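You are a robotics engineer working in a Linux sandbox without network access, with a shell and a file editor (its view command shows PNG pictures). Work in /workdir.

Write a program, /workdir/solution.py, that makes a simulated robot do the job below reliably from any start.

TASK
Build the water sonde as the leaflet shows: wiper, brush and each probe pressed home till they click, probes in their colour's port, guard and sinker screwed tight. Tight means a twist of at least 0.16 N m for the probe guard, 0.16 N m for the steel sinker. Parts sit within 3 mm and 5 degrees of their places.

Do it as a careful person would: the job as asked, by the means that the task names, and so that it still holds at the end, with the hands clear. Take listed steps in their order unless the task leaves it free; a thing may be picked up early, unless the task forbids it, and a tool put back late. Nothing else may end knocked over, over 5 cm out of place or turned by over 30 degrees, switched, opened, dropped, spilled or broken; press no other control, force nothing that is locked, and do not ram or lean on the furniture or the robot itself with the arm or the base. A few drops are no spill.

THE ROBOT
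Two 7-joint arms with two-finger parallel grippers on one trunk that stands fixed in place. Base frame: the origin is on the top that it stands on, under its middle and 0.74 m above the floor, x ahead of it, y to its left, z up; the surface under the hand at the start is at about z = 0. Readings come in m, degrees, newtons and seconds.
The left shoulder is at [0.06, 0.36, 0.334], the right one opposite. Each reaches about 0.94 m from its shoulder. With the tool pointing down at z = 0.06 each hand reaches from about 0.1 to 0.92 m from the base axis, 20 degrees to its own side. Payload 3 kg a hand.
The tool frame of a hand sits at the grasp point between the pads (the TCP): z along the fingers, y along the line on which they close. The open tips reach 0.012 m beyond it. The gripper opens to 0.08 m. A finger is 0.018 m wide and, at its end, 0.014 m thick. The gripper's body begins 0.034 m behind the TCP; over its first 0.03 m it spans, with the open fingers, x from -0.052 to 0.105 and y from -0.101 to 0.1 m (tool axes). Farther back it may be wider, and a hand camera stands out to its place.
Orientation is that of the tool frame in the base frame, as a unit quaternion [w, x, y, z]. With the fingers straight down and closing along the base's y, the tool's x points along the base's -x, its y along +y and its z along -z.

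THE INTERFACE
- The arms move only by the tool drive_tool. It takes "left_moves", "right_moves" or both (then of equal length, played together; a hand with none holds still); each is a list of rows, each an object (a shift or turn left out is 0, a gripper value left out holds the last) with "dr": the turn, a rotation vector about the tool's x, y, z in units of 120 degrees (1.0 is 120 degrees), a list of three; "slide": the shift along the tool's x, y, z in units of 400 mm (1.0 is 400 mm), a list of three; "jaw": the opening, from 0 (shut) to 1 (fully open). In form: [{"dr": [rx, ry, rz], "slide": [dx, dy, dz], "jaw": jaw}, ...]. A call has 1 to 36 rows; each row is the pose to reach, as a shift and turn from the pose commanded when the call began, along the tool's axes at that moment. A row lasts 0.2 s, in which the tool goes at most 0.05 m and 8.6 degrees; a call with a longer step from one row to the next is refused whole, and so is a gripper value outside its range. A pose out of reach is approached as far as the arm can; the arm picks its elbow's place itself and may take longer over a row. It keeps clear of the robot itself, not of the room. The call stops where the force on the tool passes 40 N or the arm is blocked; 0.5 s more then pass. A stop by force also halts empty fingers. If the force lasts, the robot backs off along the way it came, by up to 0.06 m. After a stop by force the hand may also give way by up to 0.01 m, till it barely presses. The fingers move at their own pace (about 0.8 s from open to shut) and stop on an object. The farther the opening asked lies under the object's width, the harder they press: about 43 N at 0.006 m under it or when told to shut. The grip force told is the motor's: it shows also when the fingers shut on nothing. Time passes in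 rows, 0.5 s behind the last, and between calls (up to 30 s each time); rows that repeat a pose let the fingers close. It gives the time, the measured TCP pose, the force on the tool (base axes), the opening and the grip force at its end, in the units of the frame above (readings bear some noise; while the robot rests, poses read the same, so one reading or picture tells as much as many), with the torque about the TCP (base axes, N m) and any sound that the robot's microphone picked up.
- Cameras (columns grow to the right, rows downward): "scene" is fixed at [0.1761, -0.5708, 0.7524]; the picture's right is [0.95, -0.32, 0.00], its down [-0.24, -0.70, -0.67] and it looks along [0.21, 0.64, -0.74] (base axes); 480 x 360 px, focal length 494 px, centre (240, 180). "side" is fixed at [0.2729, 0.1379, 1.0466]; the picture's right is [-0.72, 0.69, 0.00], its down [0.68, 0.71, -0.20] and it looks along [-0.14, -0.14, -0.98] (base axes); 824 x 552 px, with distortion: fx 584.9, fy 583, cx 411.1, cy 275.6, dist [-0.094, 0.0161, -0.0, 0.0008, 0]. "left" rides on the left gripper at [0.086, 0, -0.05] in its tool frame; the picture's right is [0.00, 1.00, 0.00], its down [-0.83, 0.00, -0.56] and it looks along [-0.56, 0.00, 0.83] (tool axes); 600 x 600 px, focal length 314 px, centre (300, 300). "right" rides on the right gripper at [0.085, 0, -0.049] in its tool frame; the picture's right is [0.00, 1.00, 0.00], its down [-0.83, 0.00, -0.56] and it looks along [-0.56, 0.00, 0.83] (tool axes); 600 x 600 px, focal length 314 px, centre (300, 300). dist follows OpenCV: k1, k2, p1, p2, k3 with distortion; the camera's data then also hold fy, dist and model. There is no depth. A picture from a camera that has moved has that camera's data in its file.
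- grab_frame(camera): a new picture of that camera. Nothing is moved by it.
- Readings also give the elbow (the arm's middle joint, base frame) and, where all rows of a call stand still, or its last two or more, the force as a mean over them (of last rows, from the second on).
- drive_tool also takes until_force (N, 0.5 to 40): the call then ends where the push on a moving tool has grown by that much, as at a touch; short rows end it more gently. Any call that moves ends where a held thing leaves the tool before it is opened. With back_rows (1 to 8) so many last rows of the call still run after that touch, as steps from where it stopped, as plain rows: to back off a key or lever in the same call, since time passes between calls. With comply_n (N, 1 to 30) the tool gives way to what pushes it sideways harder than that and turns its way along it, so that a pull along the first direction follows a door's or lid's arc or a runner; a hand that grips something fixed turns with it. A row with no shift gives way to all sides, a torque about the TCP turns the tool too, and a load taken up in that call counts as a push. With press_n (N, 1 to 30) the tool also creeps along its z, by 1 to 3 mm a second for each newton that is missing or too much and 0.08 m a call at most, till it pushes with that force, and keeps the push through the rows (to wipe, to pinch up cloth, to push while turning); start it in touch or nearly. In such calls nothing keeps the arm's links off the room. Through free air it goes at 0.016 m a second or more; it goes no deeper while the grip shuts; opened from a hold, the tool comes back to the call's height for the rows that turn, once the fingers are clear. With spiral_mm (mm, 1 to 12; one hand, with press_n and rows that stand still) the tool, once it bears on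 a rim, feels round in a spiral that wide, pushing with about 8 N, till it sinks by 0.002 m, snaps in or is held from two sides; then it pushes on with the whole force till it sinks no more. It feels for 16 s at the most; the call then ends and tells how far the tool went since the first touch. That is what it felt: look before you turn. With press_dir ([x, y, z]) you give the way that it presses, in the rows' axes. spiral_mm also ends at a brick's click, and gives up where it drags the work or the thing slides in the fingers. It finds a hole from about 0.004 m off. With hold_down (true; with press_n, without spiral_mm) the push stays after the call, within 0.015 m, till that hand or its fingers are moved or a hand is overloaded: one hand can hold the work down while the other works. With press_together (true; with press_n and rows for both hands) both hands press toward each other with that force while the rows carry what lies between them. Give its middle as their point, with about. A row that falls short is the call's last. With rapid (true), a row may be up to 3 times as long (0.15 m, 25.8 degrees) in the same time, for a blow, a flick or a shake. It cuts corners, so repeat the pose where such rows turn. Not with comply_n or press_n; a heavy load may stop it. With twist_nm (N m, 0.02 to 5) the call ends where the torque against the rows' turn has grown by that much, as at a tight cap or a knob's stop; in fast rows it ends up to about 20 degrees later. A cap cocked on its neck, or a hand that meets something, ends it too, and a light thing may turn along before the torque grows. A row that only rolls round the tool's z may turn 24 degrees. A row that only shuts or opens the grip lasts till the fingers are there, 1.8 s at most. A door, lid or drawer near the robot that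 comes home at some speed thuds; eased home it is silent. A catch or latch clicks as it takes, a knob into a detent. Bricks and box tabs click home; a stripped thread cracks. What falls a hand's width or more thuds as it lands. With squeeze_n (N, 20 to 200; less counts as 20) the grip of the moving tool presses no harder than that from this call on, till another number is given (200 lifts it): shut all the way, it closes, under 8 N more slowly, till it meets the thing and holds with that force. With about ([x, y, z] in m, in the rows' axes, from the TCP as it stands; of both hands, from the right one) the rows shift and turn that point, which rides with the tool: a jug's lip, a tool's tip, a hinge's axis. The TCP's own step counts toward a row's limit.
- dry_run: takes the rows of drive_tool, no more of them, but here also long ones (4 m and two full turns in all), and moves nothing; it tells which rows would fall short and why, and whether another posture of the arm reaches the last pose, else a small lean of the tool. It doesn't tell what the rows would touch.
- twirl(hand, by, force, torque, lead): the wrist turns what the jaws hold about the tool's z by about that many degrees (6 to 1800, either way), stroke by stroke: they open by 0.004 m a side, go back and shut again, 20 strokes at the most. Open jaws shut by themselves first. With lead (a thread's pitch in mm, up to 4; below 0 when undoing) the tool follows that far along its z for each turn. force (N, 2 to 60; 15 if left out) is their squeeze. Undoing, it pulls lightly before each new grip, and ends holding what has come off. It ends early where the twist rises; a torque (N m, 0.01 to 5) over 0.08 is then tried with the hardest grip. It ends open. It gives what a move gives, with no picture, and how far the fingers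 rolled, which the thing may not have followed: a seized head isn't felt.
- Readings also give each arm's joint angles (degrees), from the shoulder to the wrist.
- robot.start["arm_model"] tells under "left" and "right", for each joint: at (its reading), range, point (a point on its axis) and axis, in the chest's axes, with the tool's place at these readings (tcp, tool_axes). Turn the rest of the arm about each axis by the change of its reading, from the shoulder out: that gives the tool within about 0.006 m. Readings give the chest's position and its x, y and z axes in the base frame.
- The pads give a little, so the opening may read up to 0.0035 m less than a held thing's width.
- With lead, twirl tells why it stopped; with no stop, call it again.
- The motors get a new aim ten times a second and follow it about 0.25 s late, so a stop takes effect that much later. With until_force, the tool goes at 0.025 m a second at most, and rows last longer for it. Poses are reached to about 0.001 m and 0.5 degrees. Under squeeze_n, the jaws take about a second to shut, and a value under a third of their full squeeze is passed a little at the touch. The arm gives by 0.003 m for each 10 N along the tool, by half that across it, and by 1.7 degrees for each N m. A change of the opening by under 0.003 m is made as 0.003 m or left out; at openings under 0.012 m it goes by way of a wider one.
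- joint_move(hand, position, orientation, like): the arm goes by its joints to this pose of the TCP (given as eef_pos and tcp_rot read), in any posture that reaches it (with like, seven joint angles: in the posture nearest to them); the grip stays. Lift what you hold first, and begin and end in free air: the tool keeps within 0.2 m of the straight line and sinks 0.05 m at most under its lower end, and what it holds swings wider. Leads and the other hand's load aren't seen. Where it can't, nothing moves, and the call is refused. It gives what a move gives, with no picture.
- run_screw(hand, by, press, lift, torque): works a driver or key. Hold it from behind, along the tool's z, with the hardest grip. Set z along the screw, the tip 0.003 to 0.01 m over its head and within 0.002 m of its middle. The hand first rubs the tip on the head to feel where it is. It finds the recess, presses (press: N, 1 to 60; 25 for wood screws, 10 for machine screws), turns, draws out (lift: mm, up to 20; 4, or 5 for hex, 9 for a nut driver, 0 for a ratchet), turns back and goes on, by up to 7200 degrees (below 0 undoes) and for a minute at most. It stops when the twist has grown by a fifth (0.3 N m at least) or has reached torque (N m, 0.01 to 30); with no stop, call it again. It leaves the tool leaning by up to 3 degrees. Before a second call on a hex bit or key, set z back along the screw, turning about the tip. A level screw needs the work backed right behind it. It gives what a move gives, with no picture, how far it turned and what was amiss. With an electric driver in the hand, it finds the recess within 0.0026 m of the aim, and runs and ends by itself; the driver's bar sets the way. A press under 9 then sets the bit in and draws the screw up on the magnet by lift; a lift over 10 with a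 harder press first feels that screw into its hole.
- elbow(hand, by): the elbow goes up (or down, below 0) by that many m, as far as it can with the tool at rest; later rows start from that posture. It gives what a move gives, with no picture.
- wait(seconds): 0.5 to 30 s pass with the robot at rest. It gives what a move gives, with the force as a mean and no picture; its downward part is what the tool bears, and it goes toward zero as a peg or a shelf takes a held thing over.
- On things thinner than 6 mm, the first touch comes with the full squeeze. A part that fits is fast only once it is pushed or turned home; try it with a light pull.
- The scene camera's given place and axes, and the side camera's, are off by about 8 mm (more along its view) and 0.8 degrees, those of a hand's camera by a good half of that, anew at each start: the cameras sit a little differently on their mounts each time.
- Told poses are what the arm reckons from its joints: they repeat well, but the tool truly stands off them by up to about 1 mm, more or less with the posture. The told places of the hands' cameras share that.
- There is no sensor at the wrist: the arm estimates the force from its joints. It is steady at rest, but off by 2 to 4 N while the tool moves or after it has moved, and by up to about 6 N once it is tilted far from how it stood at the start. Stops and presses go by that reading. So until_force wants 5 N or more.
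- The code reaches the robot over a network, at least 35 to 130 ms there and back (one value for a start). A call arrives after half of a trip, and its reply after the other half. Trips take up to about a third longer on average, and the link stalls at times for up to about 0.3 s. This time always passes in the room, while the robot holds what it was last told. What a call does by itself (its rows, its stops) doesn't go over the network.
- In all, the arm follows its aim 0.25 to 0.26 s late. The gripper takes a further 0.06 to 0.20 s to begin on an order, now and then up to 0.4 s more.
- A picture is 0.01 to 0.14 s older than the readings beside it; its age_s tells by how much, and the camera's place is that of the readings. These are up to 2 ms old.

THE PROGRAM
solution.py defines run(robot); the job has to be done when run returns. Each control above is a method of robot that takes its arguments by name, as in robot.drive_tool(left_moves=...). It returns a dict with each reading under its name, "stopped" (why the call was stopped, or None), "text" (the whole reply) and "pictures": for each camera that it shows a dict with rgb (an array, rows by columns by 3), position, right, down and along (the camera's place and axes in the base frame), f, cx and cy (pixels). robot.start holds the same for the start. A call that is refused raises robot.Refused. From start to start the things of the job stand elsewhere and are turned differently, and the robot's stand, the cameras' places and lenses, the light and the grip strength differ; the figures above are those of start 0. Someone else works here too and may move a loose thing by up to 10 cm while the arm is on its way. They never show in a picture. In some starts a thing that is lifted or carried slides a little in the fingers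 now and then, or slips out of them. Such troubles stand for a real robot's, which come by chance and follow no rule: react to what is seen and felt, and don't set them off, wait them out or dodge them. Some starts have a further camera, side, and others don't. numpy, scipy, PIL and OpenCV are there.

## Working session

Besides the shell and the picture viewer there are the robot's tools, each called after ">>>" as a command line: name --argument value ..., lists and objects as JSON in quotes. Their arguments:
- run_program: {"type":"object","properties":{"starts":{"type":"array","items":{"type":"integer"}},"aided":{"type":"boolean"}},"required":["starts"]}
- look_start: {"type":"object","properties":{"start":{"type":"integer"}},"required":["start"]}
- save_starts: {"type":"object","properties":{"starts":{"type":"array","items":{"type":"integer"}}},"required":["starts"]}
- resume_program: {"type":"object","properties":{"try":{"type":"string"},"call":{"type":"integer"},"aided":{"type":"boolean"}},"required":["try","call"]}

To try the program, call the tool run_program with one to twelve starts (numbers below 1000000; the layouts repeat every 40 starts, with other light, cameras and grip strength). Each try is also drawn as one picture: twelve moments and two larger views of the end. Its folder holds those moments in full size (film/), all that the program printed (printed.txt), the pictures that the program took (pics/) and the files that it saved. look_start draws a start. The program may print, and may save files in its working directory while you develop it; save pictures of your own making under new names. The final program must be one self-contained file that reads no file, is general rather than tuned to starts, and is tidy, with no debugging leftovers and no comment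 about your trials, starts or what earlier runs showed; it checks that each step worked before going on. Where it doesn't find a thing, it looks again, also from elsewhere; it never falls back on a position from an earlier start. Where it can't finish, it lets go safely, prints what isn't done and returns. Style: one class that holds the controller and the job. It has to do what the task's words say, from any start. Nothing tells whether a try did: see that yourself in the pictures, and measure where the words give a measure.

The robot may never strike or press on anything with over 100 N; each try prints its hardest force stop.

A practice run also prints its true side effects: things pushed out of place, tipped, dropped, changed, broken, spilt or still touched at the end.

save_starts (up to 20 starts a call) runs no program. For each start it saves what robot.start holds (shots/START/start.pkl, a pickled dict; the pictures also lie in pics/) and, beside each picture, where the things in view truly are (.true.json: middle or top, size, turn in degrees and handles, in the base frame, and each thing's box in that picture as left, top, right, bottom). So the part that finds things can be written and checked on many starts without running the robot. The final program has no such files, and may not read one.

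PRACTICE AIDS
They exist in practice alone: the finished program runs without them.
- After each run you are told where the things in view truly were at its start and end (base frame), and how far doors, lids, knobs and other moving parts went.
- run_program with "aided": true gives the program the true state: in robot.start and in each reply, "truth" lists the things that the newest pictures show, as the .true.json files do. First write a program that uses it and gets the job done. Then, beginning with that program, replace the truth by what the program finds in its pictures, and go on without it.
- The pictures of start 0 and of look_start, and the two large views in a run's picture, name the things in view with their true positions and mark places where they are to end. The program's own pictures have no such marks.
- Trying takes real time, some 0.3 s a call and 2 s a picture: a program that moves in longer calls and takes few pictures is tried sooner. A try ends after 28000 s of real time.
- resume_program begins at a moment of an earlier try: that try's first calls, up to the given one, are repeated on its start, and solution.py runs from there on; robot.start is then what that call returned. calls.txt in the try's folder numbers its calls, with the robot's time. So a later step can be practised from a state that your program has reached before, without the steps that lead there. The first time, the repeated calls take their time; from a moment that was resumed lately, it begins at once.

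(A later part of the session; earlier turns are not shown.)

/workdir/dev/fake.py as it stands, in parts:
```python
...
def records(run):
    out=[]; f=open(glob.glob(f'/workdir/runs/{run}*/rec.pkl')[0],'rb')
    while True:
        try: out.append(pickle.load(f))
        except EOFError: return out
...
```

```bash
cd /workdir; sed -n 1,360p src/job.py
```

```text
    # ---------------------------------------------------------------- finding the things

    def look_from(self, tool):
        self.travel(tool, FULL_OPENING)
        return self.look()

    def look_over(self, point, aside, height=0.33):
        """A picture of a place from a little to its side, with a calibrated hand that gets there easily."""
        span = {hand: norm(point[:2] - SHOULDERS[hand][:2]) for hand in self.seats}
        self.use(min(span, key=lambda hand: abs(span[hand] - 0.4) - 0.25 * (hand == self.hand)))
        way = point[:2] - SHOULDERS[self.hand][:2]
        yaw = bearing(way)
        spot = place(shift(*SHOULDERS[self.hand][:2]) @ turn(Z, yaw), (np.clip(norm(way), 0.33, 0.62), aside, height))
        spot[X] = max(spot[X], 0.22)
        ahead = (point - spot)[:2] @ way / norm(way)
        return self.look_from(pointing(spot, yaw, np.clip(bearing((height, ahead)), -20, 20) - 10))

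    def look_closely(self, name, point):
        """Pictures of a place from up to three sides, from near by and where little is in the way."""
        options, views, size = [], [], MODELS[name].pieces[-1].top
        distances = np.array([0.12, 0.19, 0.26]) + size
        for hand, yaw, distance in itertools.product(self.seats, range(0, 360, 20), distances):
            tool = pointing(point, yaw) @ shift(*-place(self.mounts[hand], (0, 0, distance)))
            blocked = self.distance(np.linspace(point, place(tool, self.mounts[hand][:3, 3]), 20)[1:], (name,)) < 0.005
            cost = self.effort(hand, tool, FULL_OPENING, None) + 15 * distance + 4 * blocked.any()
            options.append(Record(cost=cost, hand=hand, yaw=yaw, tool=tool))
        while len(views) < 3 and options:
            best = min(options, key=lambda option: option.cost + 2 * (option.hand != self.hand))
            if best.cost > WORST:
                break
            options = [option for option in options if abs(wrap(option.yaw - best.yaw)) > 70]
            with suppress(RuntimeError):
                self.use(best.hand)
                views.append(self.look_from(best.tool))
        return views

    def find_rings(self, views):
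        """The five port rings by colour, from the view that shows them best; None if none shows them."""
        step, best, rings = 0.0015, 0.3, None
        radii = step * np.hypot(*np.mgrid[-22:23, -22:23])
        circle = np.uint8(np.abs(radii - PORT_CIRCLE) < 0.003)
        zones = [(radii > inner) & (radii < outer) for inner, outer in ((0.005, 0.008), (-1, 0.003), (0.01, 0.013))]
        ring = sum(weight * zone / zone.sum() for weight, zone in zip((0.5, -0.2, -0.3), zones))
        for view in views:
            points = self.grid(view.tool[:3, 3], 0.34, step, HEAD)
            pixels = self.project(view, points)
            layers = [cv2.filter2D(self.sample(self.cue(view, colour), pixels), -1, ring) for colour in COLOURS]
            evidence = np.min([cv2.dilate(layer, circle) for layer in layers], axis=0)
            if evidence.max() > best:
                best = evidence.max()
                near = norm(points - points[evidence == best][0], axis=2) < PORT_CIRCLE + 0.005
                rings = {colour: points[near][layer[near].argmax()] for colour, layer in zip(COLOURS, layers)}
        return rings

    def calibrate(self, rings):
        """Looks at the rings from all round, then solves for the camera's mount and the sonde's pose."""
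        hand, centre = self.hand, np.mean(list(rings.values()), axis=0)
        angles = {colour: bearing(centre - ring) for colour, ring in rings.items()}
        yaw = np.degrees(np.angle(np.exp(5j * np.radians(list(angles.values()))).sum())) / 5
        ports = {colour: turn(Z, 72 * round((angle - yaw) / 72)) @ shift(-PORT_CIRCLE)
                 for colour, angle in angles.items()}
        values, sightings = np.r_[np.zeros(6), centre[:2], np.radians(yaw)], []

        def adopt(values):
            self.corrections[hand] = motion(values[:6])
            self.things["sonde"] = motion([*values[6:8], 0, 0, 0, values[8]])
            return {colour: place(self.things["sonde"] @ port, (0, 0, HEAD)) for colour, port in ports.items()}

        def errors(values):
            rings = adopt(values)
            misses = [self.project(view, rings[colour]) - pixel for view, colour, pixel in sightings]
            return np.r_[np.ravel(misses), values[:3] / 0.012, values[3:6] / 0.025]

        for count, (roll, height, aside) in enumerate(2 * CALIBRATION, 1):
            rings, heading = adopt(values), bearing(centre - SHOULDERS[hand]) - roll * MIRROR[hand][6]
            view = self.look_from(pointing((*values[6:8], height), heading) @ shift(aside, aside))
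            for colour, ring in rings.items():
                rating, pose = self.find(f"{colour} ring", [view], ring, 0.05)
                if rating > 0.5:
                    sightings.append((view, colour, self.project(view, pose[:3, 3])))
            values = least_squares(errors, values, x_scale=0.001, loss="soft_l1").x
            if count >= len(CALIBRATION) and len(sightings) >= 20 and np.median(np.abs(errors(values))) < 1.5:
                self.seats[hand], self.ports = self.things["sonde"], ports
                return

    def find_leaflet(self, views):
        """Notes the leaflet's easel, which the arms must keep away from."""
        poses = [shift(x, y) @ self.things["sonde"] @ MODELS["leaflet"].rests[0]
                 for x in np.arange(0.08, 0.3, 0.04) for y in np.arange(-0.25, 0.26, 0.05)]
        pose = max(poses, key=lambda pose: self.rate("leaflet", pose, views))
        for _ in range(2):
            rating, pose = self.fit("leaflet", pose, views, 0.03)
        if rating > 0.2:
            self.things["leaflet"] = pose
            self.things["easel"] = pose @ inv(MODELS["leaflet"].rests[0]) @ shift(0.195)

    def find_rack(self, views, centre, radius):
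        """Finds the probes that stand in the rack by their colours, and the wiper in the remaining cell."""
        names = [name for name in PARTS if name.endswith("probe") and name not in self.built + self.waiting]
        rating, anchor = self.find(names[-1], views, centre, radius, PARTS[names[-1]].rests[:1])
        if rating < SEEN:
            return
        racks = [shift(*anchor[:2, 3]) @ turn(Z, yaw) @ shift(*-cell[:2])
                 for cell in RACK_CELLS[:3] for yaw in range(0, 360, 3)]
        sleeves = np.array([place(rack, RACK_CELLS) for rack in racks]).reshape(-1, 1, 3)
        sleeves = sleeves + np.linspace((0, 0, 0.03), (0, 0, 0.06), 5)
        evidence = np.stack([sum(self.sample(self.cue(view, PARTS[name].cue), self.project(view, sleeves)).sum(axis=1)
                                 for view in views).reshape(len(racks), -1) for name in names], axis=1)
        best = np.argmax([table[linear_sum_assignment(-table)].sum() for table in evidence])
        rack, cells = racks[best], list(linear_sum_assignment(-evidence[best])[1])
        found = {}
        for name, cell in zip(names, cells):
            rating, pose = self.fit(name, shift(*place(rack, RACK_CELLS[cell])), views, 0.004)
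            if rating > 1.5 * SEEN:
                self.note(name, pose)
                found[cell] = complex(*pose[:2, 3])
        if len(found) > 2:
            seen, ideal = np.array(list(found.values())), RACK_CELLS[list(found)] @ (1, 1j, 0)
            yaw = np.angle(np.vdot(ideal - ideal.mean(), seen - seen.mean()))
            middle = np.mean(seen - ideal * np.exp(1j * yaw))
            self.things["rack"] = motion([middle.real, middle.imag, 0, 0, 0, yaw])
        if len(found) == len(COLOURS) and "wiper" not in self.built:
            pose = shift(*place(self.things["rack"], np.delete(RACK_CELLS, cells, axis=0)[0]))
            if self.rate("wiper", pose, views) > SEEN:
                self.note("wiper", pose)

    def note(self, name, pose):
        self.things[name] = pose
        self.lost.discard(name)

    def recognise(self, name, views, centre, radius, least=SEEN):
        """Notes a part if the views show it within radius of the centre, lying in a way that is expected."""
        if name in RACKED:
            self.find_rack(views, centre, radius + 0.1)
            if name not in self.lost:
                least = self.rate(name, self.things[name], views) + 0.05
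        rests = PARTS[name].rests[1:] if name in RACKED else self.rests[name]
        rating, pose = self.find(name, views, centre, radius, rests)
        if rating > least:
            self.note(name, pose)

    def survey(self):
        """Finds the sonde, calibrates each hand that reaches it, and finds everything round it.
        The bench beyond the rack belongs to another job, and is kept out of."""
        views, rings, hands = [], None, list(SHOULDERS)
        for ahead, hand in itertools.product((0.27, 0.36), SHOULDERS):
            if hand in hands and hand not in self.seats:
                self.use(hand)
                own = [self.look_from(pointing((ahead, y, 0.43), 0, -10)) for y in SURVEY[hand]]
                rings = self.find_rings(own) or rings
                if rings:
                    hands = [side for side in SHOULDERS if norm(rings["red"] - SHOULDERS[side]) < 0.73]
                if rings and hand in hands:
                    self.calibrate(rings)
                views += own if hand in self.seats else []
        if not self.seats:
            raise RuntimeError("the sonde is not found")
        self.things["sonde"] = np.array([*self.seats.values()][-1])
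        centre = self.things["sonde"][:3, 3]
        self.things["next job"] = shift(*centre)
        self.lost = set(PARTS)
        self.find_leaflet(views)
        self.find_rack(views, centre, WORKSPACE)
        for name in DELIVERED:
            self.recognise(name, views, centre, WORKSPACE)

    def examine(self, name):
        """Looks from near by at a part that may have fallen, and takes it as lost if that does not bear it out."""
        views = self.look_closely(name, self.middle(name))
        rating, pose = self.find_fallen(name, views, self.things[name]) if views else (0, None)
        self.lost.add(name)
        if rating > (2.5 if PARTS[name].cue in HUES else 1.5) * SEEN:
            self.note(name, pose)

    def locate(self, name):
        """Looks for a part where it was last, then in ever wider circles."""
        self.lost.add(name)
        sonde = self.things["sonde"][:3, 3]
        known = self.things.get(name)
        last = sonde if known is None else self.middle(name)
        places = [last, last] + [sonde + (x, y, 0) for x, y in ((0, -0.2), (0, 0.2), (-0.12, 0), (0.12, -0.3))]
        for count, point in enumerate(places):
            views = [self.look_over(point, aside, 0.43 if count else 0.33) for aside in (-0.09, 0.09)]
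            fallen = len(self.rests[name]) > 1
            self.recognise(name, views, point, 0.3 if count else 0.13, SEEN if fallen else 2 * SEEN)
            if name not in self.lost and (fallen or name in RACKED and self.things[name][Z, Z] < 0.9):
                self.examine(name)
            if name not in self.lost:
                self.cage_grips = self.grips_on_cage(views) if name == "guard" else []
                for other in set(self.things) & set(PARTS) - {name, *self.built, *RACKED}:
                    if norm(self.middle(other) - self.middle(name)) < 0.25:
                        self.recognise(other, views, self.middle(other), 0.12, 2 * SEEN)
                return
            self.rests[name] = PARTS[name].rests
            if known is not None:
                self.things[name] = known
        raise RuntimeError("it is not found")

    # ---------------------------------------------------------------- planning

    def home(self, name, hand):
        """The pose of a part once it is built in, as this hand reckons it."""
        port = self.ports.get(PARTS[name].cue, turn(Z, 90))
        return self.seats[hand] @ port @ shift(z=PARTS[name].home)

    def effort(self, hand, tool, gap, name, swung=()):
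        """The cost of having the hand at this pose: its strain, failures there, and its nearness to other things,
        also of points that it swings about. The fingertips may skim what is under them. The lying guard rolls
        at a touch, so it gets a wider berth."""
        points = place(tool, np.vstack([PALM] + self.fingers(gap)))
        if points[:, Z].min() < SKIM / 2:
            return np.inf
        points[points[:, Z] < RACK_TOP + 0.005, Z] += 0.003
        room = self.distance(points, (name,), KEEP_OUT[hand]).min()
        if name != "guard" and "guard" in self.things and self.things["guard"][Z, Z] < 0.9:
            cage = [(self.things["guard"], PARTS["guard"].pieces)]
            room = min(room, self.distance_to(cage, np.vstack([points, *swung])).min() - 0.005)
        if room < 0.001:
            return np.inf
        failures = sum(who == hand and max(np.divide(apart(tool, pose), (0.03, 40))) < 1 for who, pose in self.failures)
        brushes = sum(self.distance(corners, (name,)).min() < 0.002 for corners in swung)
        return self.posture(hand, tool)[0] + min(0.012 / room, 6) + 3 * failures + 5 * brushes

    def grips_on_cage(self, views):
        """Rough grips on the guard as it lies: on its bars, and on its rim if that faces up."""
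        pose = self.things["guard"]
        if pose[Z, Z] > 0.9:
            return []
        return [grip(height, 0.0125, (angle, angle + 180), 3, 0.038 * turn(Z, angle)[:2, X], rough=True)
                for angle in range(self.cage_roll(pose, views), 360, 60)
                for height in (0.04, 0.072)] + RIM_GRIPS * int(pose[Z, Z] < -0.5)

    def lift(self, points):
        """How far the fingers must stay above a grip to skim the top, or the sonde's plate or the rack under them."""
        lowest = points[:, Z].min() - SKIM
        for level in (RACK_TOP, PLATE):
            below = points[points[:, Z] < level + SKIM] * (1, 1, 0) + (0, 0, level)
            if 0 < level - lowest < 0.009 and self.distance(below, PARTS, ()).min() < 0.003:
                return level - lowest
        return np.clip(-lowest, 0, 0.009)

    def grasps(self, name, pose, goal, rough):
        """Ways to take a part from above and turn it to the goal's attitude, cheapest first,
        each with the tool's pose in the part's frame before the fingers shut (approach) and after (pose)."""
        model, found = PARTS[name], []
        may_skew = abs(pose[Z, Z if name == "brush" else X]) > 0.9
        holds = [hold for hold in model.grips + self.cage_grips * (name == "guard")
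                 if (rough or not hold.rough) and (may_skew or not hold.skew)]
        for hold, tilt in itertools.product(holds, TILTS):
            fingers, in_cage = np.vstack(self.fingers(hold.opening)), name == "guard" and hold.rough
            outside = PALM if in_cage else np.vstack([PALM, fingers])
            pivot = shift(*place(pose, hold.point))
            swung = pivot @ turn(Z, hold.skew) @ inv(pivot) @ pose
            for spin in set(np.mod(hold.spins, 360)):
                tool = swung @ shift(*hold.point) @ turn(Z, spin) @ turn(Y, 180 - tilt)
                askew = abs(tool[Z, Y])
                if slant(tool) < 57 and askew < 0.6:
                    tool = shift(z=self.lift(place(tool, fingers))) @ tool
                    approach, local = inv(pose) @ tool, inv(swung if abs(hold.skew) < 90 else pose) @ tool
                    final = slant(self.rolled(name, goal, local) @ local)
                    room = self.distance_to([(UPRIGHT, model.pieces)], place(approach, outside)).min()
                    if final < 100 and room > 0.001:
                        found.append(Record(approach=approach, pose=local, tilt=tilt, grip=hold,
                                            cost=hold.cost + final / 12 + 5 * askew))
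        return sorted(found, key=lambda grasp: grasp.cost)

    @staticmethod
    def rolled(name, pose, grasp):
        """A part's pose rolled about its axis, as its symmetry allows, so that the tool points down the most."""
        poses = pose @ turn(Z, np.arange(0, 360, PARTS[name].symmetry or 5))
        return poses[(poses @ grasp)[:, Z, Z].argmin()]

    def best_goal(self, name, hand, grasp, goals):
        """The easiest of some (cost, pose) goals for this grasp, turned as the part's symmetry allows. Where the hand
        would be too low, a part that is only set down may be let go a little early."""
        model, options, fingers = PARTS[name], [], np.vstack(self.fingers(grasp.grip.width + 0.008))
        for cost, goal in goals:
            spins = range(0, 360, 30 if len(goals) > 1 else model.symmetry or 9)
            poses = goal @ turn(Z, np.array(spins)) if abs(goal[Z, Z]) > 0.9 else [self.rolled(name, goal, grasp.pose)]
            for tool in np.array(poses) @ grasp.pose:
                if place(tool, np.vstack([PALM, fingers]))[:, Z].min() < SKIM:
                    tool = min(tool @ turn(Y, 12), tool @ turn(Y, -12), key=slant)
                    tool = shift(z=np.clip(SKIM - place(tool, np.vstack([PALM, fingers]))[:, Z].min(), 0, 0.01)) @ tool
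                effort = self.effort(hand, tool, grasp.grip.width + 0.006, name)
                options.append((cost + effort, tool @ inv(grasp.pose)))
        return min(options, key=first)

    def plan(self, name, goals=None):
        """The easiest hand and grasp to take a part to one of the goals, or else home; None if all are bad."""
        pose, best, goal_costs = self.things[name], Record(cost=WORST + self.setbacks, grasp=None), {}
        if not goals and pose[Z, Z] < 0.9 and name not in RACKED:
            return None
        corners = corners_of(PARTS[name].pieces)
        grasps = self.grasps(name, pose, goals[0][1] if goals else UPRIGHT, rough=bool(goals))
        for grasp, hand in itertools.product(grasps, self.seats):
            if not goals and name == "guard" and grasp.tilt:
                continue
            cost, kind = grasp.cost + 0.7 * (hand != self.hand), (hand, id(grasp.grip), grasp.tilt)
            if cost + goal_costs.get(kind, 0) < best.cost:
                swung = [place(pose @ grasp.approach @ inv(grasp.pose), corners)] if grasp.grip.skew else []
                cost += self.effort(hand, pose @ grasp.approach, grasp.grip.opening, name, swung)
                if cost < best.cost and kind not in goal_costs:
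                    goal_costs[kind] = self.best_goal(name, hand, grasp, goals or [(0, self.home(name, hand))])[0]
                if cost + goal_costs.get(kind, 0) < best.cost:
                    best = Record(cost=cost + goal_costs[kind], hand=hand, grasp=grasp, goals=goals)
        return best if best.grasp else None

    def free_spots(self, name, hemmed):
        """Bare places on the top near the sonde that a hand reaches well, away from the rack and any hemmed-in part.
        Each comes with a cost for the detour that the part would make by way of it."""
        sonde = self.things["sonde"][:3, 3]
        points = self.grid(sonde, 0.26, 0.02, 0.02)
        room = self.distance(points.reshape(-1, 3), (name,)).reshape(points.shape[:2])
        span = np.min([np.abs(norm(points[..., :2] - SHOULDERS[hand][:2], axis=2) - 0.44)
                       for hand in self.seats], axis=0)
        rack = self.things.get("rack", shift(y=1))[:3, 3] - sonde
        usable = (room > 0.065) & ((points - sonde) @ rack < 0.5 * rack @ rack) & (points[..., X] > 0.18)
        if hemmed:
            usable &= norm(points - self.middle(hemmed), axis=2) > 0.2
        merit = np.float32(usable * (1 + np.minimum(room, 0.15) - np.maximum(span, 0.1) - span / 10))
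        spots = self.peaks(merit, points, 1, 5) * (1, 1, 0)
        ways = norm(spots - sonde, axis=1) + norm(spots - self.middle(name) * (1, 1, 0), axis=1)
        return [(8 * (way - ways.min()), shift(*spot)) for way, spot in zip(ways, spots)]

    def plan_aside(self, name, hemmed=None, easy=EASY):
        """A plan to stand a part on a free spot or, failing that, to lay it anew where it is then easy to take.
        As a last resort a part that is upside down is moved as it is."""
        spots, (upright, side, *others), now = self.free_spots(name, hemmed), PARTS[name].rests, self.things[name]
        plan = spots and name not in RACKED and self.plan(name, [(cost, spot @ upright) for cost, spot in spots])
        if plan and plan.cost < easy + 3:
            return plan
        grasps = self.grasps(name, side, upright, rough=name == "brush")[:16]
        goals = [(cost, spot @ turn(Z, yaw) @ side) for cost, spot in spots for yaw in range(0, 360, 45)]
        goals = [(cost + min(grasp.cost + self.effort(hand, pose @ grasp.approach, grasp.grip.opening, name)
                             for grasp in grasps for hand in self.seats), pose)
                 for cost, pose in goals if max(np.divide(apart(pose, now), (0.03, 25))) > 1]
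        goals = [(cost - min(map(first, goals)), pose) for cost, pose in goals if cost < WORST]
        laid = goals and self.plan(name, goals)
        if laid and not (plan and plan.cost < laid.cost + 4):
            return laid
        goals = [(cost, spot @ rest) for cost, spot in spots for rest in others if now[Z, Z] < -0.9]
        return plan or goals and self.plan(name, goals)

    # ---------------------------------------------------------------- handling the parts

    def pick(self, name, plan):
        """Looks at the part from above, takes it and lifts it. Until that has worked, the grasp counts as failed.
        From the first touch until it is set down, the part may come to lie in any way."""
        grasp, pose, hover = plan.grasp, self.things[name], HOVER * (3 if name == "guard" else 1)
        self.use(plan.hand)
        self.failures.append((self.hand, pose @ grasp.approach))
        self.lost.add(name)
        for _ in range(3):
            self.travel(shift(z=hover) @ pose @ grasp.approach, grasp.grip.opening, hover)
            rating, seen = self.fit(name, pose, [self.look()], 0.005, stiffness=3000)
            error, pose = apart(pose @ grasp.approach, seen @ grasp.approach)[0], seen
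            if rating < SEEN or error > 0.015:
                if len(self.failures) > 1:
                    self.rests[name] = PARTS[name].rests
```

```bash
cd /workdir; sed -n 361,702p src/job.py
```

```text
                raise RuntimeError("it is not where it was")
            if error < 0.003:
                break
        self.things[name], self.rests[name] = pose, PARTS[name].rests
        tool = pose @ grasp.approach
        if hover > HOVER:
            self.follow([shift(z=HOVER) @ tool])
        along_fingers = (0, 0, 1) - tool[Z, Y] * tool[:3, Y]
        met = any(self.reach(shift(*back * along_fingers) @ tool, 8) for back in (0.03, 0))
        if met and apart(self.tool(), tool)[0] > 0.004:
            raise RuntimeError("the hand met something on its way down")
        self.set_jaws(0)
        if not self.holds(grasp.grip):
            self.refused += [(pose, 0.015)] * (name not in RACKED)
            raise RuntimeError("the fingers missed it")
        self.failures.pop()
        offset = inv(self.tool()) @ self.things.pop(name) @ grasp.approach @ inv(grasp.pose)
        offset = shift(y=-place(offset, grasp.grip.point)[Y]) @ offset
        self.held = Record(name=name, pose=inv(offset), grip=grasp.grip, origin=pose, goals=plan.goals)
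        self.follow([shift(z=0.02) @ self.tool()], [shift(z=HOVER) @ self.tool()])

    def load(self):
        """The pose of the held part."""
        return self.tool() @ inv(self.held.pose)

    def let_go(self):
        """Opens the fingers a little round the held part and notes where it is."""
        self.note(self.held.name, self.load())
        width, self.held = self.held.grip.width, None
        self.set_jaws(width + 0.008)

    def check_hold(self):
        """Looks at the held part, and takes note if it has clearly slid in the fingers."""
        name, view = self.held.name, self.look()
        expected, freedoms = view.tool @ inv(self.held.pose), [1, 2, 5] if PARTS[name].symmetry else [1, 2]
        rating, pose = self.fit(name, expected, [view], 0.003, view.tool, freedoms, 1000)
        if rating > max(SEEN, self.rate(name, expected, [view]) + 0.05):
            self.held.pose = inv(pose) @ view.tool

    def put_down(self):
        """Sets the held part down at one of its goals, or else where it was taken, and draws the hand off it.
        Each spot is tried once."""
        name, goals = self.held.name, self.held.goals or []
        cost, goal = self.best_goal(name, self.hand, self.held, [*goals, (WORST, self.held.origin)])
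        if not np.isfinite(cost):
            raise RuntimeError("there is no place to put it down")
        spot = self.middle(name, goal)
        self.held.goals = [other for other in goals if norm(self.middle(name, other[1]) - spot) > 0.03]
        self.travel(shift(z=HOVER) @ goal @ self.held.pose, depth=HOVER)
        for _ in range(3):
            if self.load()[Z, 3] > goal[Z, 3] + 0.006:
                self.lower(self.tool()[Z, 3], 6)
        self.press(2, 3)
        self.let_go()
        self.lost.add(name)
        self.rests[name] = [min(PARTS[name].rests, key=lambda rest: abs(rest[Z, Z] - goal[Z, Z]))]
        back = self.tool() @ shift(z=-0.045)
        self.follow([back], [shift(z=HOVER) @ back])

    def move_aside(self, name, hemmed=None):
        """Moves a part to a free spot if there is a way to, and tells whether there was."""
        self.locate(name)
        plan = self.plan_aside(name, hemmed)
        if plan:
            self.pick(name, plan)
            self.put_down()
        return bool(plan)

    def make_room(self, name):
        """Moves the nearest loose part away from one that no hand gets at."""
        self.lost.add(name)
        spans = {other: norm(self.middle(other) - self.middle(name)) for other in DELIVERED
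                 if other in self.things and other not in (name, *self.built)}
        if not any(self.move_aside(other, name) for other in sorted(spans, key=spans.get) if spans[other] < 0.19):
            raise RuntimeError("there is no way to take it")

    def guard_would_hem_in(self, name):
        """Whether a part will be hard to take once the guard is on the sonde."""
        things = self.things
        self.things = dict(things, guard=self.home("guard", self.hand))
        plan = self.plan(name) or self.plan_aside(name)
        self.things = things
        return not plan or plan.cost > EASY + 3

    def fetch(self, name):
        """Takes a part so that it can be built in, first standing it up or moving it to a better place."""
        for moves in range(6):
            for other in DELIVERED:
                if other in self.lost and other != name:
                    with suppress(RuntimeError):
                        self.locate(other)
            if name == "guard" and not moves and "sinker" not in self.lost and self.guard_would_hem_in("sinker"):
                self.move_aside("sinker")
            if name in self.lost or name not in RACKED:
                self.locate(name)
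            plan, easy = self.plan(name), EASY + 4 * moves
            in_rack = name in RACKED and self.things[name][Z, Z] > 0.9
            aside = None if plan and (in_rack or plan.cost < easy) else self.plan_aside(name, easy=easy)
            if plan and not (aside and aside.cost + 3 < plan.cost):
                return self.pick(name, plan)
            if aside:
                self.pick(name, aside)
                self.put_down()
            else:
                self.make_room(name)
        raise RuntimeError("it does not come to lie well")

    def height_over_home(self):
        return self.load()[Z, 3] - PARTS[self.held.name].home

    def offer(self):
        """Carries the held part over its seat and lowers it until it touches."""
        name = self.held.name
        cost, goal = self.best_goal(name, self.hand, self.held, [(0, self.home(name, self.hand))])
        if cost > WORST + self.setbacks:
            raise RuntimeError("its seat cannot be reached with this grasp")
        top = max([HEAD] + [PARTS[other].home + PARTS[other].pieces[-1].top for other in self.built]) - goal[Z, 3]
        self.travel(shift(z=top + 0.025) @ goal @ self.held.pose, depth=top + 0.025)
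        if name not in RACKED:
            self.check_hold()
        self.clicked = False
        if self.held.origin[Z, Z] < 0.9:
            self.refused.append((self.held.origin, np.inf))
        for height in sorted({top + 0.008, PARTS[name].entry + 0.008, -0.004}, reverse=True):
            if self.height_over_home() > height + 0.004 and self.reach(shift(z=height) @ goal @ self.held.pose):
                return

    def push_harder(self):
        """Takes the sideways load off a part that is pressed in its seat, and pushes on in small steps."""
        for _ in range(6):
            force = self.read("force")
            if self.clicked or self.drive([self.change_to(shift(*0.00015 * force[:2], -0.001) @ self.tool())]):
                return

    def sinks_in(self):
        """Whether the offered part is in its seat, or goes in under a light push."""
        rim = PARTS[self.held.name].entry - 0.003
        if self.height_over_home() > rim:
            self.press(12, 4)
        return self.height_over_home() < rim or self.clicked

    def check_rod(self):
        """Looks how a held rod has slid or turned between the pads; its height must be known."""
        name, view = self.held.name, self.look()
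        upright = shift(*(view.tool @ inv(self.held.pose))[:3, 3]) @ turn(Z, bearing(view.tool[:2, Y]) - 90)
        (low, low_shift), (high, high_shift) = self.rod_ends(name, view, upright)
        if low_shift is not None:
            if high_shift is None:
                high, high_shift = self.held.grip.point[Z], 0
            lean = turn(Y, bearing((high - low, high_shift - low_shift)))
            self.held.pose = inv(upright @ shift(low_shift, 0, low) @ lean @ shift(z=-low)) @ view.tool

    def tap(self, tool):
        """Lifts the held part, moves it over to this pose and lowers it until it touches."""
        self.rise(tool[Z, 3] + 0.003)
        self.follow([tool])
        self.lower(0.025)

    def feel_for_seat(self):
        """Learns how a part sits in the fingers, from a touch on its seat's rim and from a look at it.
        Then taps round until it sinks in."""
        name, entry, touched = self.held.name, PARTS[self.held.name].entry, self.tool()
        self.tap(shift(z=0.012) @ touched @ shift(y=0.0025))
        rim = self.height_over_home() + max(touched[Z, 3] - self.tool()[Z, 3], 0)
        self.held.pose = inv(shift(z=entry - rim) @ self.load()) @ self.tool()
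        if name in RACKED:
            self.rise(self.tool()[Z, 3] + 0.08)
            self.check_rod()
        foot = self.home(name, self.hand)[:3, 3] + (0, 0, entry)
        aim = shift(*foot) @ turn(Z, bearing(self.tool()[:2, Y]) - 90)
        start = shift(*foot) @ turn(Z, bearing(self.load()[:2, X])) @ self.held.pose
        for along, across in TAPS:
            self.tap(aim @ shift(along, across, 0.005) @ inv(aim) @ start)
            if self.sinks_in():
                return
        raise RuntimeError("it did not find its seat")

    def click_home(self):
        """Presses the offered part into its seat until it clicks."""
        for attempt in range(2):
            if attempt or not self.sinks_in():
                self.feel_for_seat()
            self.press(30, 8)
            self.push_harder()
            self.press(2, 6)
            if self.clicked and self.height_over_home() < 0.008:
                return
        raise RuntimeError("it did not click home")

    def straighten(self, name, grasp):
        """Takes up the play of the wiper's shaft, so that the brush sits square over the sonde's middle."""
        for _ in range(4):
            rating, seen = self.fit(name, self.things[name], [self.look()], 0.004)
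            goal = self.home(name, self.hand)
            goal = min(goal, goal @ turn(Z, 180), key=lambda pose: apart(pose, seen)[1])
            self.things[name] = seen
            if rating < SEEN or max(np.divide(apart(seen, goal), (0.001, 2))) < 1:
                return
            self.set_jaws(grasp.grip.opening)
            if not any(self.reach(shift(z=height) @ seen @ grasp.pose) for height in (0.02, 0.001)):
                self.set_jaws(0)
                self.reach(shift(z=0.001) @ goal @ grasp.pose)
                self.set_jaws(grasp.grip.opening)
            self.rise(self.tool()[Z, 3] + HOVER)

    def start_thread(self):
        """Feels for the thread until the offered part holds on to it under a light pull."""
        for attempt in range(4):
            if attempt:
                self.lower(self.height_over_home() + 0.002)
                self.press(10, 4, spiral_mm=4)
            self.press(2, 3)
            if self.lower(-0.006, 8):
                return self.press(2, 4)
        raise RuntimeError("it did not find its thread")

    def wind_back(self, opening):
        self.set_jaws(opening)
        self.roll((STROKE[self.hand][0] - self.read("joint angles")[6]) * MIRROR[self.hand][6])

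    def take_for_stroke(self, name, turned):
        """Winds the open hand back and grips the part on its thread. Returns the roll that is left."""
        model, hold = PARTS[name], PARTS[name].grips[0]
        self.wind_back(hold.opening)
        point = place(self.home(name, self.hand), hold.point + (0, 0, model.lead * max(THREAD_TURNS - turned / 360, 0)))
        self.follow([pointing(point, bearing(self.tool()[:2, Y]) - 90)])
        self.set_jaws(0)
        if not self.holds(hold):
            self.lost.add(name)
            raise RuntimeError("it is not on its thread")
        return abs(STROKE[self.hand][1] - self.read("joint angles")[6])

    def twist(self):
        """Turns on by the proof angle in small steps, and returns the mean of the twists read on the way."""
        readings = []
        for _ in range(10):
            self.roll(PROOF_ANGLE / 10)
            readings.append(self.read("wrist_torque")[Z])
        return np.mean(readings)

    def screw_tight(self, name):
        """Turns the part down its thread until the twist, over what the open hand reads, is above the one asked for.
        The pads slip before the thread can come to harm."""
        model, hold = PARTS[name], PARTS[name].grips[0]
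        point = place(self.home(name, self.hand), hold.point + (0, 0, THREAD_TURNS * model.lead))
        if self.tool()[Z, Z] > -0.999 or norm(self.tool()[:3, 3] - point) > 0.01:
            self.rise(self.tool()[Z, 3] + HOVER)
            self.travel(pointing(point + (0, 0, HOVER), bearing(point - SHOULDERS[self.hand])), FULL_OPENING, HOVER)
            self.lower(HOVER, 8)
        self.wind_back(hold.opening)
        idle, turned, left = self.twist(), 0.0, 0.0
        for _ in range(20):
            if left < PROOF_ANGLE:
                left = self.take_for_stroke(name, turned)
            free = min(left, 360 * THREAD_TURNS - turned)
            went, stopped = self.roll(free, model.lead) if free > 10 else (0, True)
            if stopped and left - went >= PROOF_ANGLE:
                went += PROOF_ANGLE
                if self.twist() - idle > 1.4 * TIGHT:
                    return self.set_jaws(hold.opening)
            turned, left = turned + went, left - went
        raise RuntimeError("it does not get tight")

    def recover(self):
        """Frees the hand after a trouble and lifts it clear."""
        if self.held and not self.holds(self.held.grip):
            name = self.held.name
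            self.let_go()
            self.lost.add(name)
        elif not self.held and self.read("grasp_force") > 5:
            self.set_jaws(self.read("finger_gap") + 0.012)
        self.rise(min(self.tool()[Z, 3] + 0.1, HIGH))
        if self.held:
            self.put_down()

    def must_wait(self, name):
        """Whether this is a probe that has fallen. The order of the probes is free, so those that still stand
        in its way go first."""
        if name not in RACKED[1:-1] or RACKED[-1] in self.built or name not in self.lost:
            return False
        self.locate(name)
        return self.things[name][Z, Z] < 0.9

    def build_in(self, name):
        """One step of the leaflet, begun again from where things are if something goes wrong."""
        seated, trouble, self.failures, self.refused = False, None, [], []
        for attempt in range(ATTEMPTS):
            self.setbacks = attempt
            if self.bumps > 2:
                break
            try:
                if trouble:
                    self.recover()
                    if self.must_wait(name):
                        return self.waiting.append(name)
                if not seated or name in self.lost:
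                    self.fetch(name)
                    self.offer()
                    self.start_thread() if PARTS[name].lead else self.click_home()
                    seated = self.held
                    self.let_go()
                if PARTS[name].lead:
                    self.screw_tight(name)
                self.things[name][:3, 3] = self.home(name, self.hand)[:3, 3]
                self.rise(self.tool()[Z, 3] + HOVER)
                if PARTS[name].symmetry:
                    self.straighten(name, seated)
                return self.built.append(name)
            except self.troubles as error:
                trouble = f"{name}: {error}"
                print("Trouble with the", trouble)
        raise RuntimeError(trouble)

    def withdraw(self):
        """Sets down what is still held, on a free spot or else straight below, and takes the hand away."""
        with suppress(*self.troubles):
            if self.held:
                self.recover()
        with suppress(*self.troubles):
            if self.held:
                for _ in range(4):
                    self.lower(0.14, 6)
                self.let_go()
        with suppress(*self.troubles):
            self.rise(HIGH)

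    def work(self):
        try:
            self.survey()
            for name in PARTS:
                self.build_in(name)
                while self.waiting and name == RACKED[-1]:
                    self.lost.add(self.waiting[-1])
                    self.build_in(self.waiting.pop())
            print("The sonde is built.")
        except self.troubles as error:
            print(f"Stopped ({error}). Not built in:", ", ".join(name for name in PARTS if name not in self.built))
        self.withdraw()


def run(robot):
    SondeBuilder(robot).work()
```

```bash
cd /workdir; ls dev; cat dev/harness.py; cat dev/replay.py; cat dev/fake.py | head -60; ls runs/070_start410; ls -d runs/*/ | wc -l; ls runs/*/rec.pkl | wc -l; df -h /workdir | tail -1
```

```text
ba.py
base.py
carry.py
crop.py
drop.py
drop2.py
e1.py
ed.py
ex1.py
ex10.py
ex11.py
ex12.py
ex2.py
ex3.py
ex4.py
ex5.py
ex6.py
ex7.py
ex8.py
ex9.py
fake.py
fin.py
from.sh
grid.py
harness.py
hd.py
hp.py
ih.py
kin.py
kk.py
lay.py
layouts.pkl
lg.sh
mc.py
mc2.py
mkstates.py
ov.py
ov2.py
pl.py
pl2.py
pm.py
post.py
py
replay.py
sl.py
slips.py
sv.py
t1.py
t10.py
t11.py
t12.py
t2.py
t3.py
t4.py
t5.py
t6.py
t7.py
t8.py
t9.py
tl.py
top.py
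tw.py


# ======================================================================= development harness
import pickle, time, traceback
np.set_printoptions(precision=4, suppress=True, linewidth=220)
TRUE = {"wiper": "wiper motor", "red probe": "conductivity probe", "yellow probe": "oxygen probe", "green probe": "turbidity probe",
        "blue probe": "acidity probe", "purple probe": "nitrate probe", "brush": "wiper brush", "guard": "probe guard", "sinker": "steel sinker"}
LOG = None
def log(*a):
    if LOG: print(*a, file=LOG, flush=True)
    else: print(*a)

class Recorder:
    def __init__(s, robot):
        s.r, s.start, s.Refused, s.n, s.truth = robot, robot.start, robot.Refused, 0, {}
        s.f = open("rec.pkl", "wb"); s.save("start", {}, robot.start)
    def save(s, name, kw, reply):
        reply = dict(reply)
        for t in reply.get("truth") or []: s.truth[t["name"]] = t
        reply["pictures"] = {c: dict(p, rgb=cv2.imencode(".png", p["rgb"])[1]) for c, p in (reply.get("pictures") or {}).items() if c in SHOULDERS}
        pickle.dump((name, kw, reply), s.f); s.f.flush()
    def __getattr__(s, name):
        def call(**kw):
            s.n += 1
            try: l = getattr(s.r, name)(**kw)
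            except s.Refused as e:
                log(f"  #{s.n} {name} REFUSED {e}"); pickle.dump((name, kw, str(e)), s.f); raise
            s.save(name, kw, l)
            h = kw.get("hand") or ("left" if "left_moves" in kw else "right")
            if name in ("drive_tool", "joint_move", "elbow"):
                known = ("time", "left_", "right_", "chest", "left j", "right j", "stops so", "truth", "head pan")
                extra = [x[:200] for x in l["text"].split("\n") if not x.startswith(known)]
                opt = {k: v for k, v in kw.items() if not k.endswith("moves") and k not in ("press_dir", "hand", "position", "orientation", "like")}
                f = lambda k, d: " ".join(f"{v:.{d}f}" for v in l[h + k])
                log(f"  #{s.n} t{l['time']} {h[0]} {len(kw.get(h + '_moves', ''))or 'JM'} {opt or ''} p[{f('_eef_pos', 4)}] F[{f('_force', 0)}] Tz{l[h + '_wrist_torque'][2]:.2f} g{l[h + '_finger_gap']} q[{f('_joint angles', 0)}]", *extra)
            elif name == "dry_run" and "short" in l["text"]: log(f"  #{s.n} dry", l["text"][:300])
            return l
        return call

class Dev(SondeBuilder):
    def err(s, name, pose):
        t = s.robot.truth.get(TRUE.get(name))
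        if not t or pose is None: return ""
        e = (place(pose, (0, 0, PARTS[name].pieces[-1].top / 2)) - t["centre"]) * 1e3
        return f"err[{e[0]:.1f} {e[1]:.1f} {e[2]:.1f}] yaw {bearing(pose[:2, X] if pose[Z, Z] > .9 else pose[:2, Z]):.1f} true {t['yaw']} tilt {t['tilt']}"
    def look(s):
        v = super().look(); v.n = s.robot.n; return v
    def note(s, name, pose):
        super().note(name, pose); log("note", name, pose[:3, 3], s.err(name, pose))
    def fit(s, name, pose, views, reach, *a, **kw):
        r, p = super().fit(name, pose, views, reach, *a, **kw)
        if (len(a) == 3) or kw or reach == 0.004 and len(views) == 1 and name == 'brush': log("held" if a else "hover", name, f"#{views[0].n} r{r:.2f} d", (p - pose)[:3, 3].round(4) * 1e3, s.err(name, p))
        return r, p
    def find(s, name, views, *a):
        r, p = super().find(name, views, *a)
        if "ring" not in name: log("find", name, [v.n for v in views], f"r{r:.2f}", s.err(name, p))
        return r, p
    def calibrate(s, rings):
        super().calibrate(rings); c = s.corrections[s.hand]; p = s.things["sonde"]
        log("calib", s.hand, c[:3, 3].round(4) * 1e3, spin_of(c).round(2), "sonde", p[:2, 3], round(bearing(p[:2, X]), 2), {k: round(bearing(v[:2, 3])) for k, v in s.ports.items()})
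    def plan(s, name, goals=None):
        t = time.time(); p = super().plan(name, goals)
        log("plan", name, len(goals or ""), p and f"{p.hand} tilt {p.grasp.tilt} w {p.grasp.grip.width} skew {p.grasp.grip.skew} cost {p.cost:.1f}", f"{time.time() - t:.1f}s"); return p
    def recover(s):
        log("RECOVER"); super().recover()
    def build_in(s, name):
        if name in s.built: return
        log("=====", name, "after call", s.robot.n); pickle.dump(s.state(), open(f"state_{s.robot.n}.pkl", "wb")); super().build_in(name)
    def state(s):
        return {k: v for k, v in s.__dict__.items() if k not in ("robot", "reply", "troubles")}
    def survey(s):
        if STATE: return
        super().survey()
        if ONLY_SURVEY: print("lost", s.lost); raise RuntimeError("survey only")

ONLY_SURVEY, STATE, SCRIPT, DEBUG = False, None, None, False
def run(robot):
    global LOG
    LOG = open("log.txt", "w")
    if STATE:
        import base64
        q = np.r_[robot.start["left_joint angles"], robot.start["right_joint angles"]]; state = min(STATE, key=lambda s: norm(q - s[0]))[1]
        b = Dev.__new__(Dev); b.__dict__.update(pickle.loads(base64.b64decode(state)), robot=Recorder(robot), reply=robot.start, troubles=(RuntimeError, ValueError, cv2.error, robot.Refused))
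        b.__dict__.setdefault("failures", []); b.bumps = b.setbacks = 0; b.cage_grips = []; b.refused = []; b.__dict__.setdefault("waiting", []); b.__dict__.setdefault("rests", {n: [m.rests[DELIVERED.get(n, 0)]] for n, m in PARTS.items()})
    else: b = Dev(Recorder(robot))
    try: SCRIPT(b) if SCRIPT else b.work()
    except Exception: print(traceback.format_exc()[-900:])
    print("time", b.reply["time"])
# replay.py RUN : runs the present source against a recorded try, as far as its calls match
from fake import *
import os, io, contextlib, traceback
r = Replay(sys.argv[1]); b = SondeBuilder(r)
try: b.work()
except EOFError as e: print('left the record at call', e, 'of', len(r.rec), 'built', b.built)
import sys,pickle,glob,time,json
src=''.join(open(f'/workdir/{f}.py').read() for f in('src/head','src/move','src/see','src/job','dev/harness'))
open('/tmp/all.py','w').write(src); exec(compile(src,'/tmp/all.py','exec'))
class Refused(Exception): pass
def records(run):
    out=[]; f=open(glob.glob(f'/workdir/runs/{run}*/rec.pkl')[0],'rb')
    while True:
        try: out.append(pickle.load(f))
        except EOFError: return out
def decode(reply): return dict(reply,pictures={c:dict(p,rgb=cv2.imdecode(p['rgb'],1)) for c,p in reply['pictures'].items()})
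class Replay:
    """Plays back a recorded try; stops where the program leaves the record."""
    def __init__(s,run,upto=10**9):
        s.rec=records(run); s.start=decode(s.rec[0][2]); s.Refused=Refused; s.n=0; s.truth={}; s.upto=upto
    def __getattr__(s,name):
        def call(**kw):
            s.n+=1
            if s.n>=len(s.rec) or s.n>s.upto or s.rec[s.n][0]!=name: raise EOFError(s.n)
            r=s.rec[s.n][2]
            if isinstance(r,str): raise Refused(r)
            for t in r.get('truth') or []: s.truth[t['name']]=t
            return decode(r)
        return call
def draw(b,view,items,s=2):
    im=np.clip(view.rgb[...,::-1]*170/np.median(view.light),0,255).astype(np.uint8); im[~view.clear]=im[~view.clear]*0.75; im=cv2.resize(im,None,fx=s,fy=s,interpolation=cv2.INTER_CUBIC)
    for n,p in items:
        if p is not None:
            for w,o in b.outlines(view,MODELS[n],p): cv2.polylines(im,[np.round(((o+.5)*s-.5)*16).astype(np.int32)],True,(0,255,255),1,cv2.LINE_AA,4)
    return np.ascontiguousarray(im[::-1,::-1])
def allviews(run,b=None):
    """Every picture of a try as a view, with the call number and the truth at that time."""
    rec=records(run); b=b or Dev(Record(start=decode(rec[0][2]),Refused=Refused,truth={},n=0)); last=rec[0][2]; V=[]
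    for n,(name,kw,r) in enumerate(rec):
        if isinstance(r,str): continue
        if 'left_finger_gap' in r: last=r
        if name=='grab_frame':
            h=kw['camera']; b.reply=last; v=b.make_view(decode(r)['pictures'][h],h,b.tool(h),last[h+'_finger_gap']); v.n=n; v.truth={t['name']:t for t in r.get('truth') or []}; V.append(v)
    return b,V
def surveyed(run):
    """Replays the calibration of a try and returns the builder and all views."""
    class D(Dev):
        def find_leaflet(s,views): raise EOFError
    global LOG
    LOG=open('/dev/null','w'); b=D(Replay(run))
    try: b.survey()
    except EOFError: pass
    b.__class__=Dev; LOG=None
    return allviews(run,b)
def true_guard(t): return shift(*t['centre'][:2],0.0425)@turn(Z,t['yaw']-90)@turn(Y,90)@shift(z=-0.0655)
def crop(b,v,im,point,half,size=300):
    c=b.project(v,np.array(point)); r=half*v.f/norm(b.camera(v)[:3,3]-point); s=im.shape[0]/600
    c=(599-c+.5)*s; k=size/(2*r*s); return cv2.warpAffine(im,np.array([[k,0,size/2-k*c[0]],[0,k,size/2-k*c[1]]]),(size,size),flags=cv2.INTER_CUBIC)
def restored(path):
    b=Dev.__new__(Dev); b.__dict__.update(pickle.load(open(path,"rb")),robot=Record(truth={},n=0),cage_grips=[],bumps=0,setbacks=0,waiting=[]); return b
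def drops(run):
    """The practice drops of a try, each with its builder and views."""
    path=glob.glob(f'/workdir/runs/{run}*/drops.pkl')[0]; D=pickle.load(open(path,'rb')); rec=records(run); out=[]
    for d in D:
        b=Dev.__new__(Dev); b.__dict__.update(pickle.loads(d['state']),robot=Record(truth={TRUE[d['name']]:d['truth']},n=0),refused=[]); d=Record(**d); d.b=b; d.run=run
        def view(n):
calls.txt
drops.pkl
film
film.png
log.txt
pics
printed.txt
rec.pkl
solution.py
229
175
/dev/vda        252G  8.1G   74G  10% /
```

```bash
cd /workdir; cat > /tmp/lf1.py <<'EOF'
sys_path='/workdir/dev'
import sys; sys.path.insert(0,sys_path)
from fake import *
import re
r=records('070_start410')
names={}
for name,kw,rep in r:
    if isinstance(rep,dict):
        for t in rep.get('truth') or []: names.setdefault(t['name'],t)
for k,v in names.items(): print(k,{a:b for a,b in v.items() if a in('centre','top','size','yaw','tilt')})
EOF
OMP_NUM_THREADS=1 /tmp/py /tmp/lf1.py; ls runs/062_start384; ls runs/*/state_*.pkl | wc -l; for d in runs/06[0-9]_* runs/05[0-9]_*; do ls $d/state_*.pkl >/dev/null 2>&1 && echo -n "$(basename $d) "; done; cat dev/lay.py | head -30; ls shots | wc -l
```

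```text
wiper motor {'centre': [0.177, 0.249, 0.052], 'size': [0.015, 0.015, 0.084], 'yaw': -120.0, 'tilt': 0}
acidity probe {'centre': [0.245, 0.268, 0.047], 'size': [0.014, 0.014, 0.074], 'yaw': -120.0, 'tilt': 0}
conductivity probe {'centre': [0.226, 0.336, 0.047], 'size': [0.014, 0.014, 0.074], 'yaw': -120.0, 'tilt': 0}
oxygen probe {'centre': [0.22, 0.224, 0.047], 'size': [0.014, 0.014, 0.074], 'yaw': -120.0, 'tilt': 0}
turbidity probe {'centre': [0.201, 0.292, 0.047], 'size': [0.014, 0.014, 0.074], 'yaw': -120.0, 'tilt': 0}
nitrate probe {'centre': [0.27, 0.311, 0.047], 'size': [0.014, 0.014, 0.074], 'yaw': -120.0, 'tilt': 0}
wiper brush {'centre': [0.48, -0.291, 0.008], 'size': [0.068, 0.015, 0.015], 'yaw': -146.0, 'tilt': 0}
probe guard {'centre': [0.318, -0.115, 0.043], 'size': [0.085, 0.085, 0.131], 'yaw': 161.0, 'tilt': 90}
steel sinker {'centre': [0.193, -0.217, 0.011], 'size': [0.042, 0.042, 0.022], 'yaw': 64.0, 'tilt': 0}
leaflet {'centre': [0.483, 0.201, 0.133], 'size': [0.42, 0.193, 0.265], 'yaw': -80.0, 'tilt': 0}
bleed knob {'centre': [0.39, 0.56, 0.01], 'size': [0.026, 0.026, 0.019], 'yaw': -90.0, 'tilt': 0}
extraction cartridge {'centre': [0.295, 0.541, 0.047], 'size': [0.021, 0.021, 0.075], 'yaw': -90.0, 'tilt': 0}
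vacuum gauge {'centre': [0.4, 0.65, 0.017], 'size': [0.044, 0.044, 0.033], 'yaw': -90.0, 'tilt': 0}
flow valve {'centre': [0.245, 0.541, 0.025], 'size': [0.017, 0.017, 0.031], 'yaw': -90.0, 'tilt': 0}
probe block {'centre': [0.223, 0.28, 0.011], 'size': [0.15, 0.1, 0.022], 'yaw': -120.0, 'tilt': 0}
calls.txt
film
film.png
log.txt
pics
printed.txt
rec.pkl
solution.py
state_102.pkl
state_120.pkl
state_136.pkl
state_152.pkl
state_175.pkl
state_290.pkl
state_53.pkl
state_68.pkl
state_86.pkl
1042
060_start352 060_start353 060_start354 060_start355 060_start356 060_start357 060_start358 060_start359 060_start360 060_start361 060_start362 060_start363 062_start366 062_start367 062_start369 062_start374 062_start380 062_start382 062_start383 062_start384 062_start389 062_start397 062_start399 062_start403 063_start383 065_start406 065_start413 067_start406 068_start406 069_start406 052_start272 053_start275 053_start276 053_start278 053_start279 053_start282 053_start284 053_start286 053_start287 053_start292 053_start294 053_start295 053_start309 054_start320 054_start321 054_start323 054_start325 054_start326 054_start328 054_start329 054_start330 054_start331 054_start333 054_start336 054_start337 055_start326 057_start340 057_start343 057_start344 057_start348 058_start343 from fake import *
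L={}
for s in range(40):
    d=pickle.load(open(f'/workdir/shots/{s}/start.pkl','rb')); b=SondeBuilder(Record(start=d,Refused=Refused)); V=[]
    for c in('side','scene'):
        p=d['pictures'][c]; rgb=p['rgb'].astype(np.float32)+2
        if 'dist' in p: rgb=cv2.undistort(rgb,np.array([[p['f'],0,p['cx']],[0,p['f'],p['cy']],[0,0,1]]),np.array(p['dist']))+1
        g=rgb.mean(2); rgb=rgb/np.median((rgb/g[...,None]).reshape(-1,3),0)
        for y in(0,-0.5): V.append(Record(hand='left',told=b.told_camera(p),tool=shift(0.3,y),f=p['f'],centre=np.array([p['cx'],p['cy']])-.5,cues={},rgb=rgb,grey=g,clear=g>-1,light=g*0+np.median(g)))
    r=b.find_rings(V); th=[]
    for f in glob.glob(f'/workdir/shots/{s}/pics/*.true.json'): th+=json.load(open(f))['things']
    L[s]=dict(sonde=None if r is None else np.mean(list(r.values()),0)[:2],things=th)
    print(s,None if r is None else L[s]['sonde'].round(2),end='; ')
pickle.dump(L,open('/workdir/dev/layouts.pkl','wb'))
40
```

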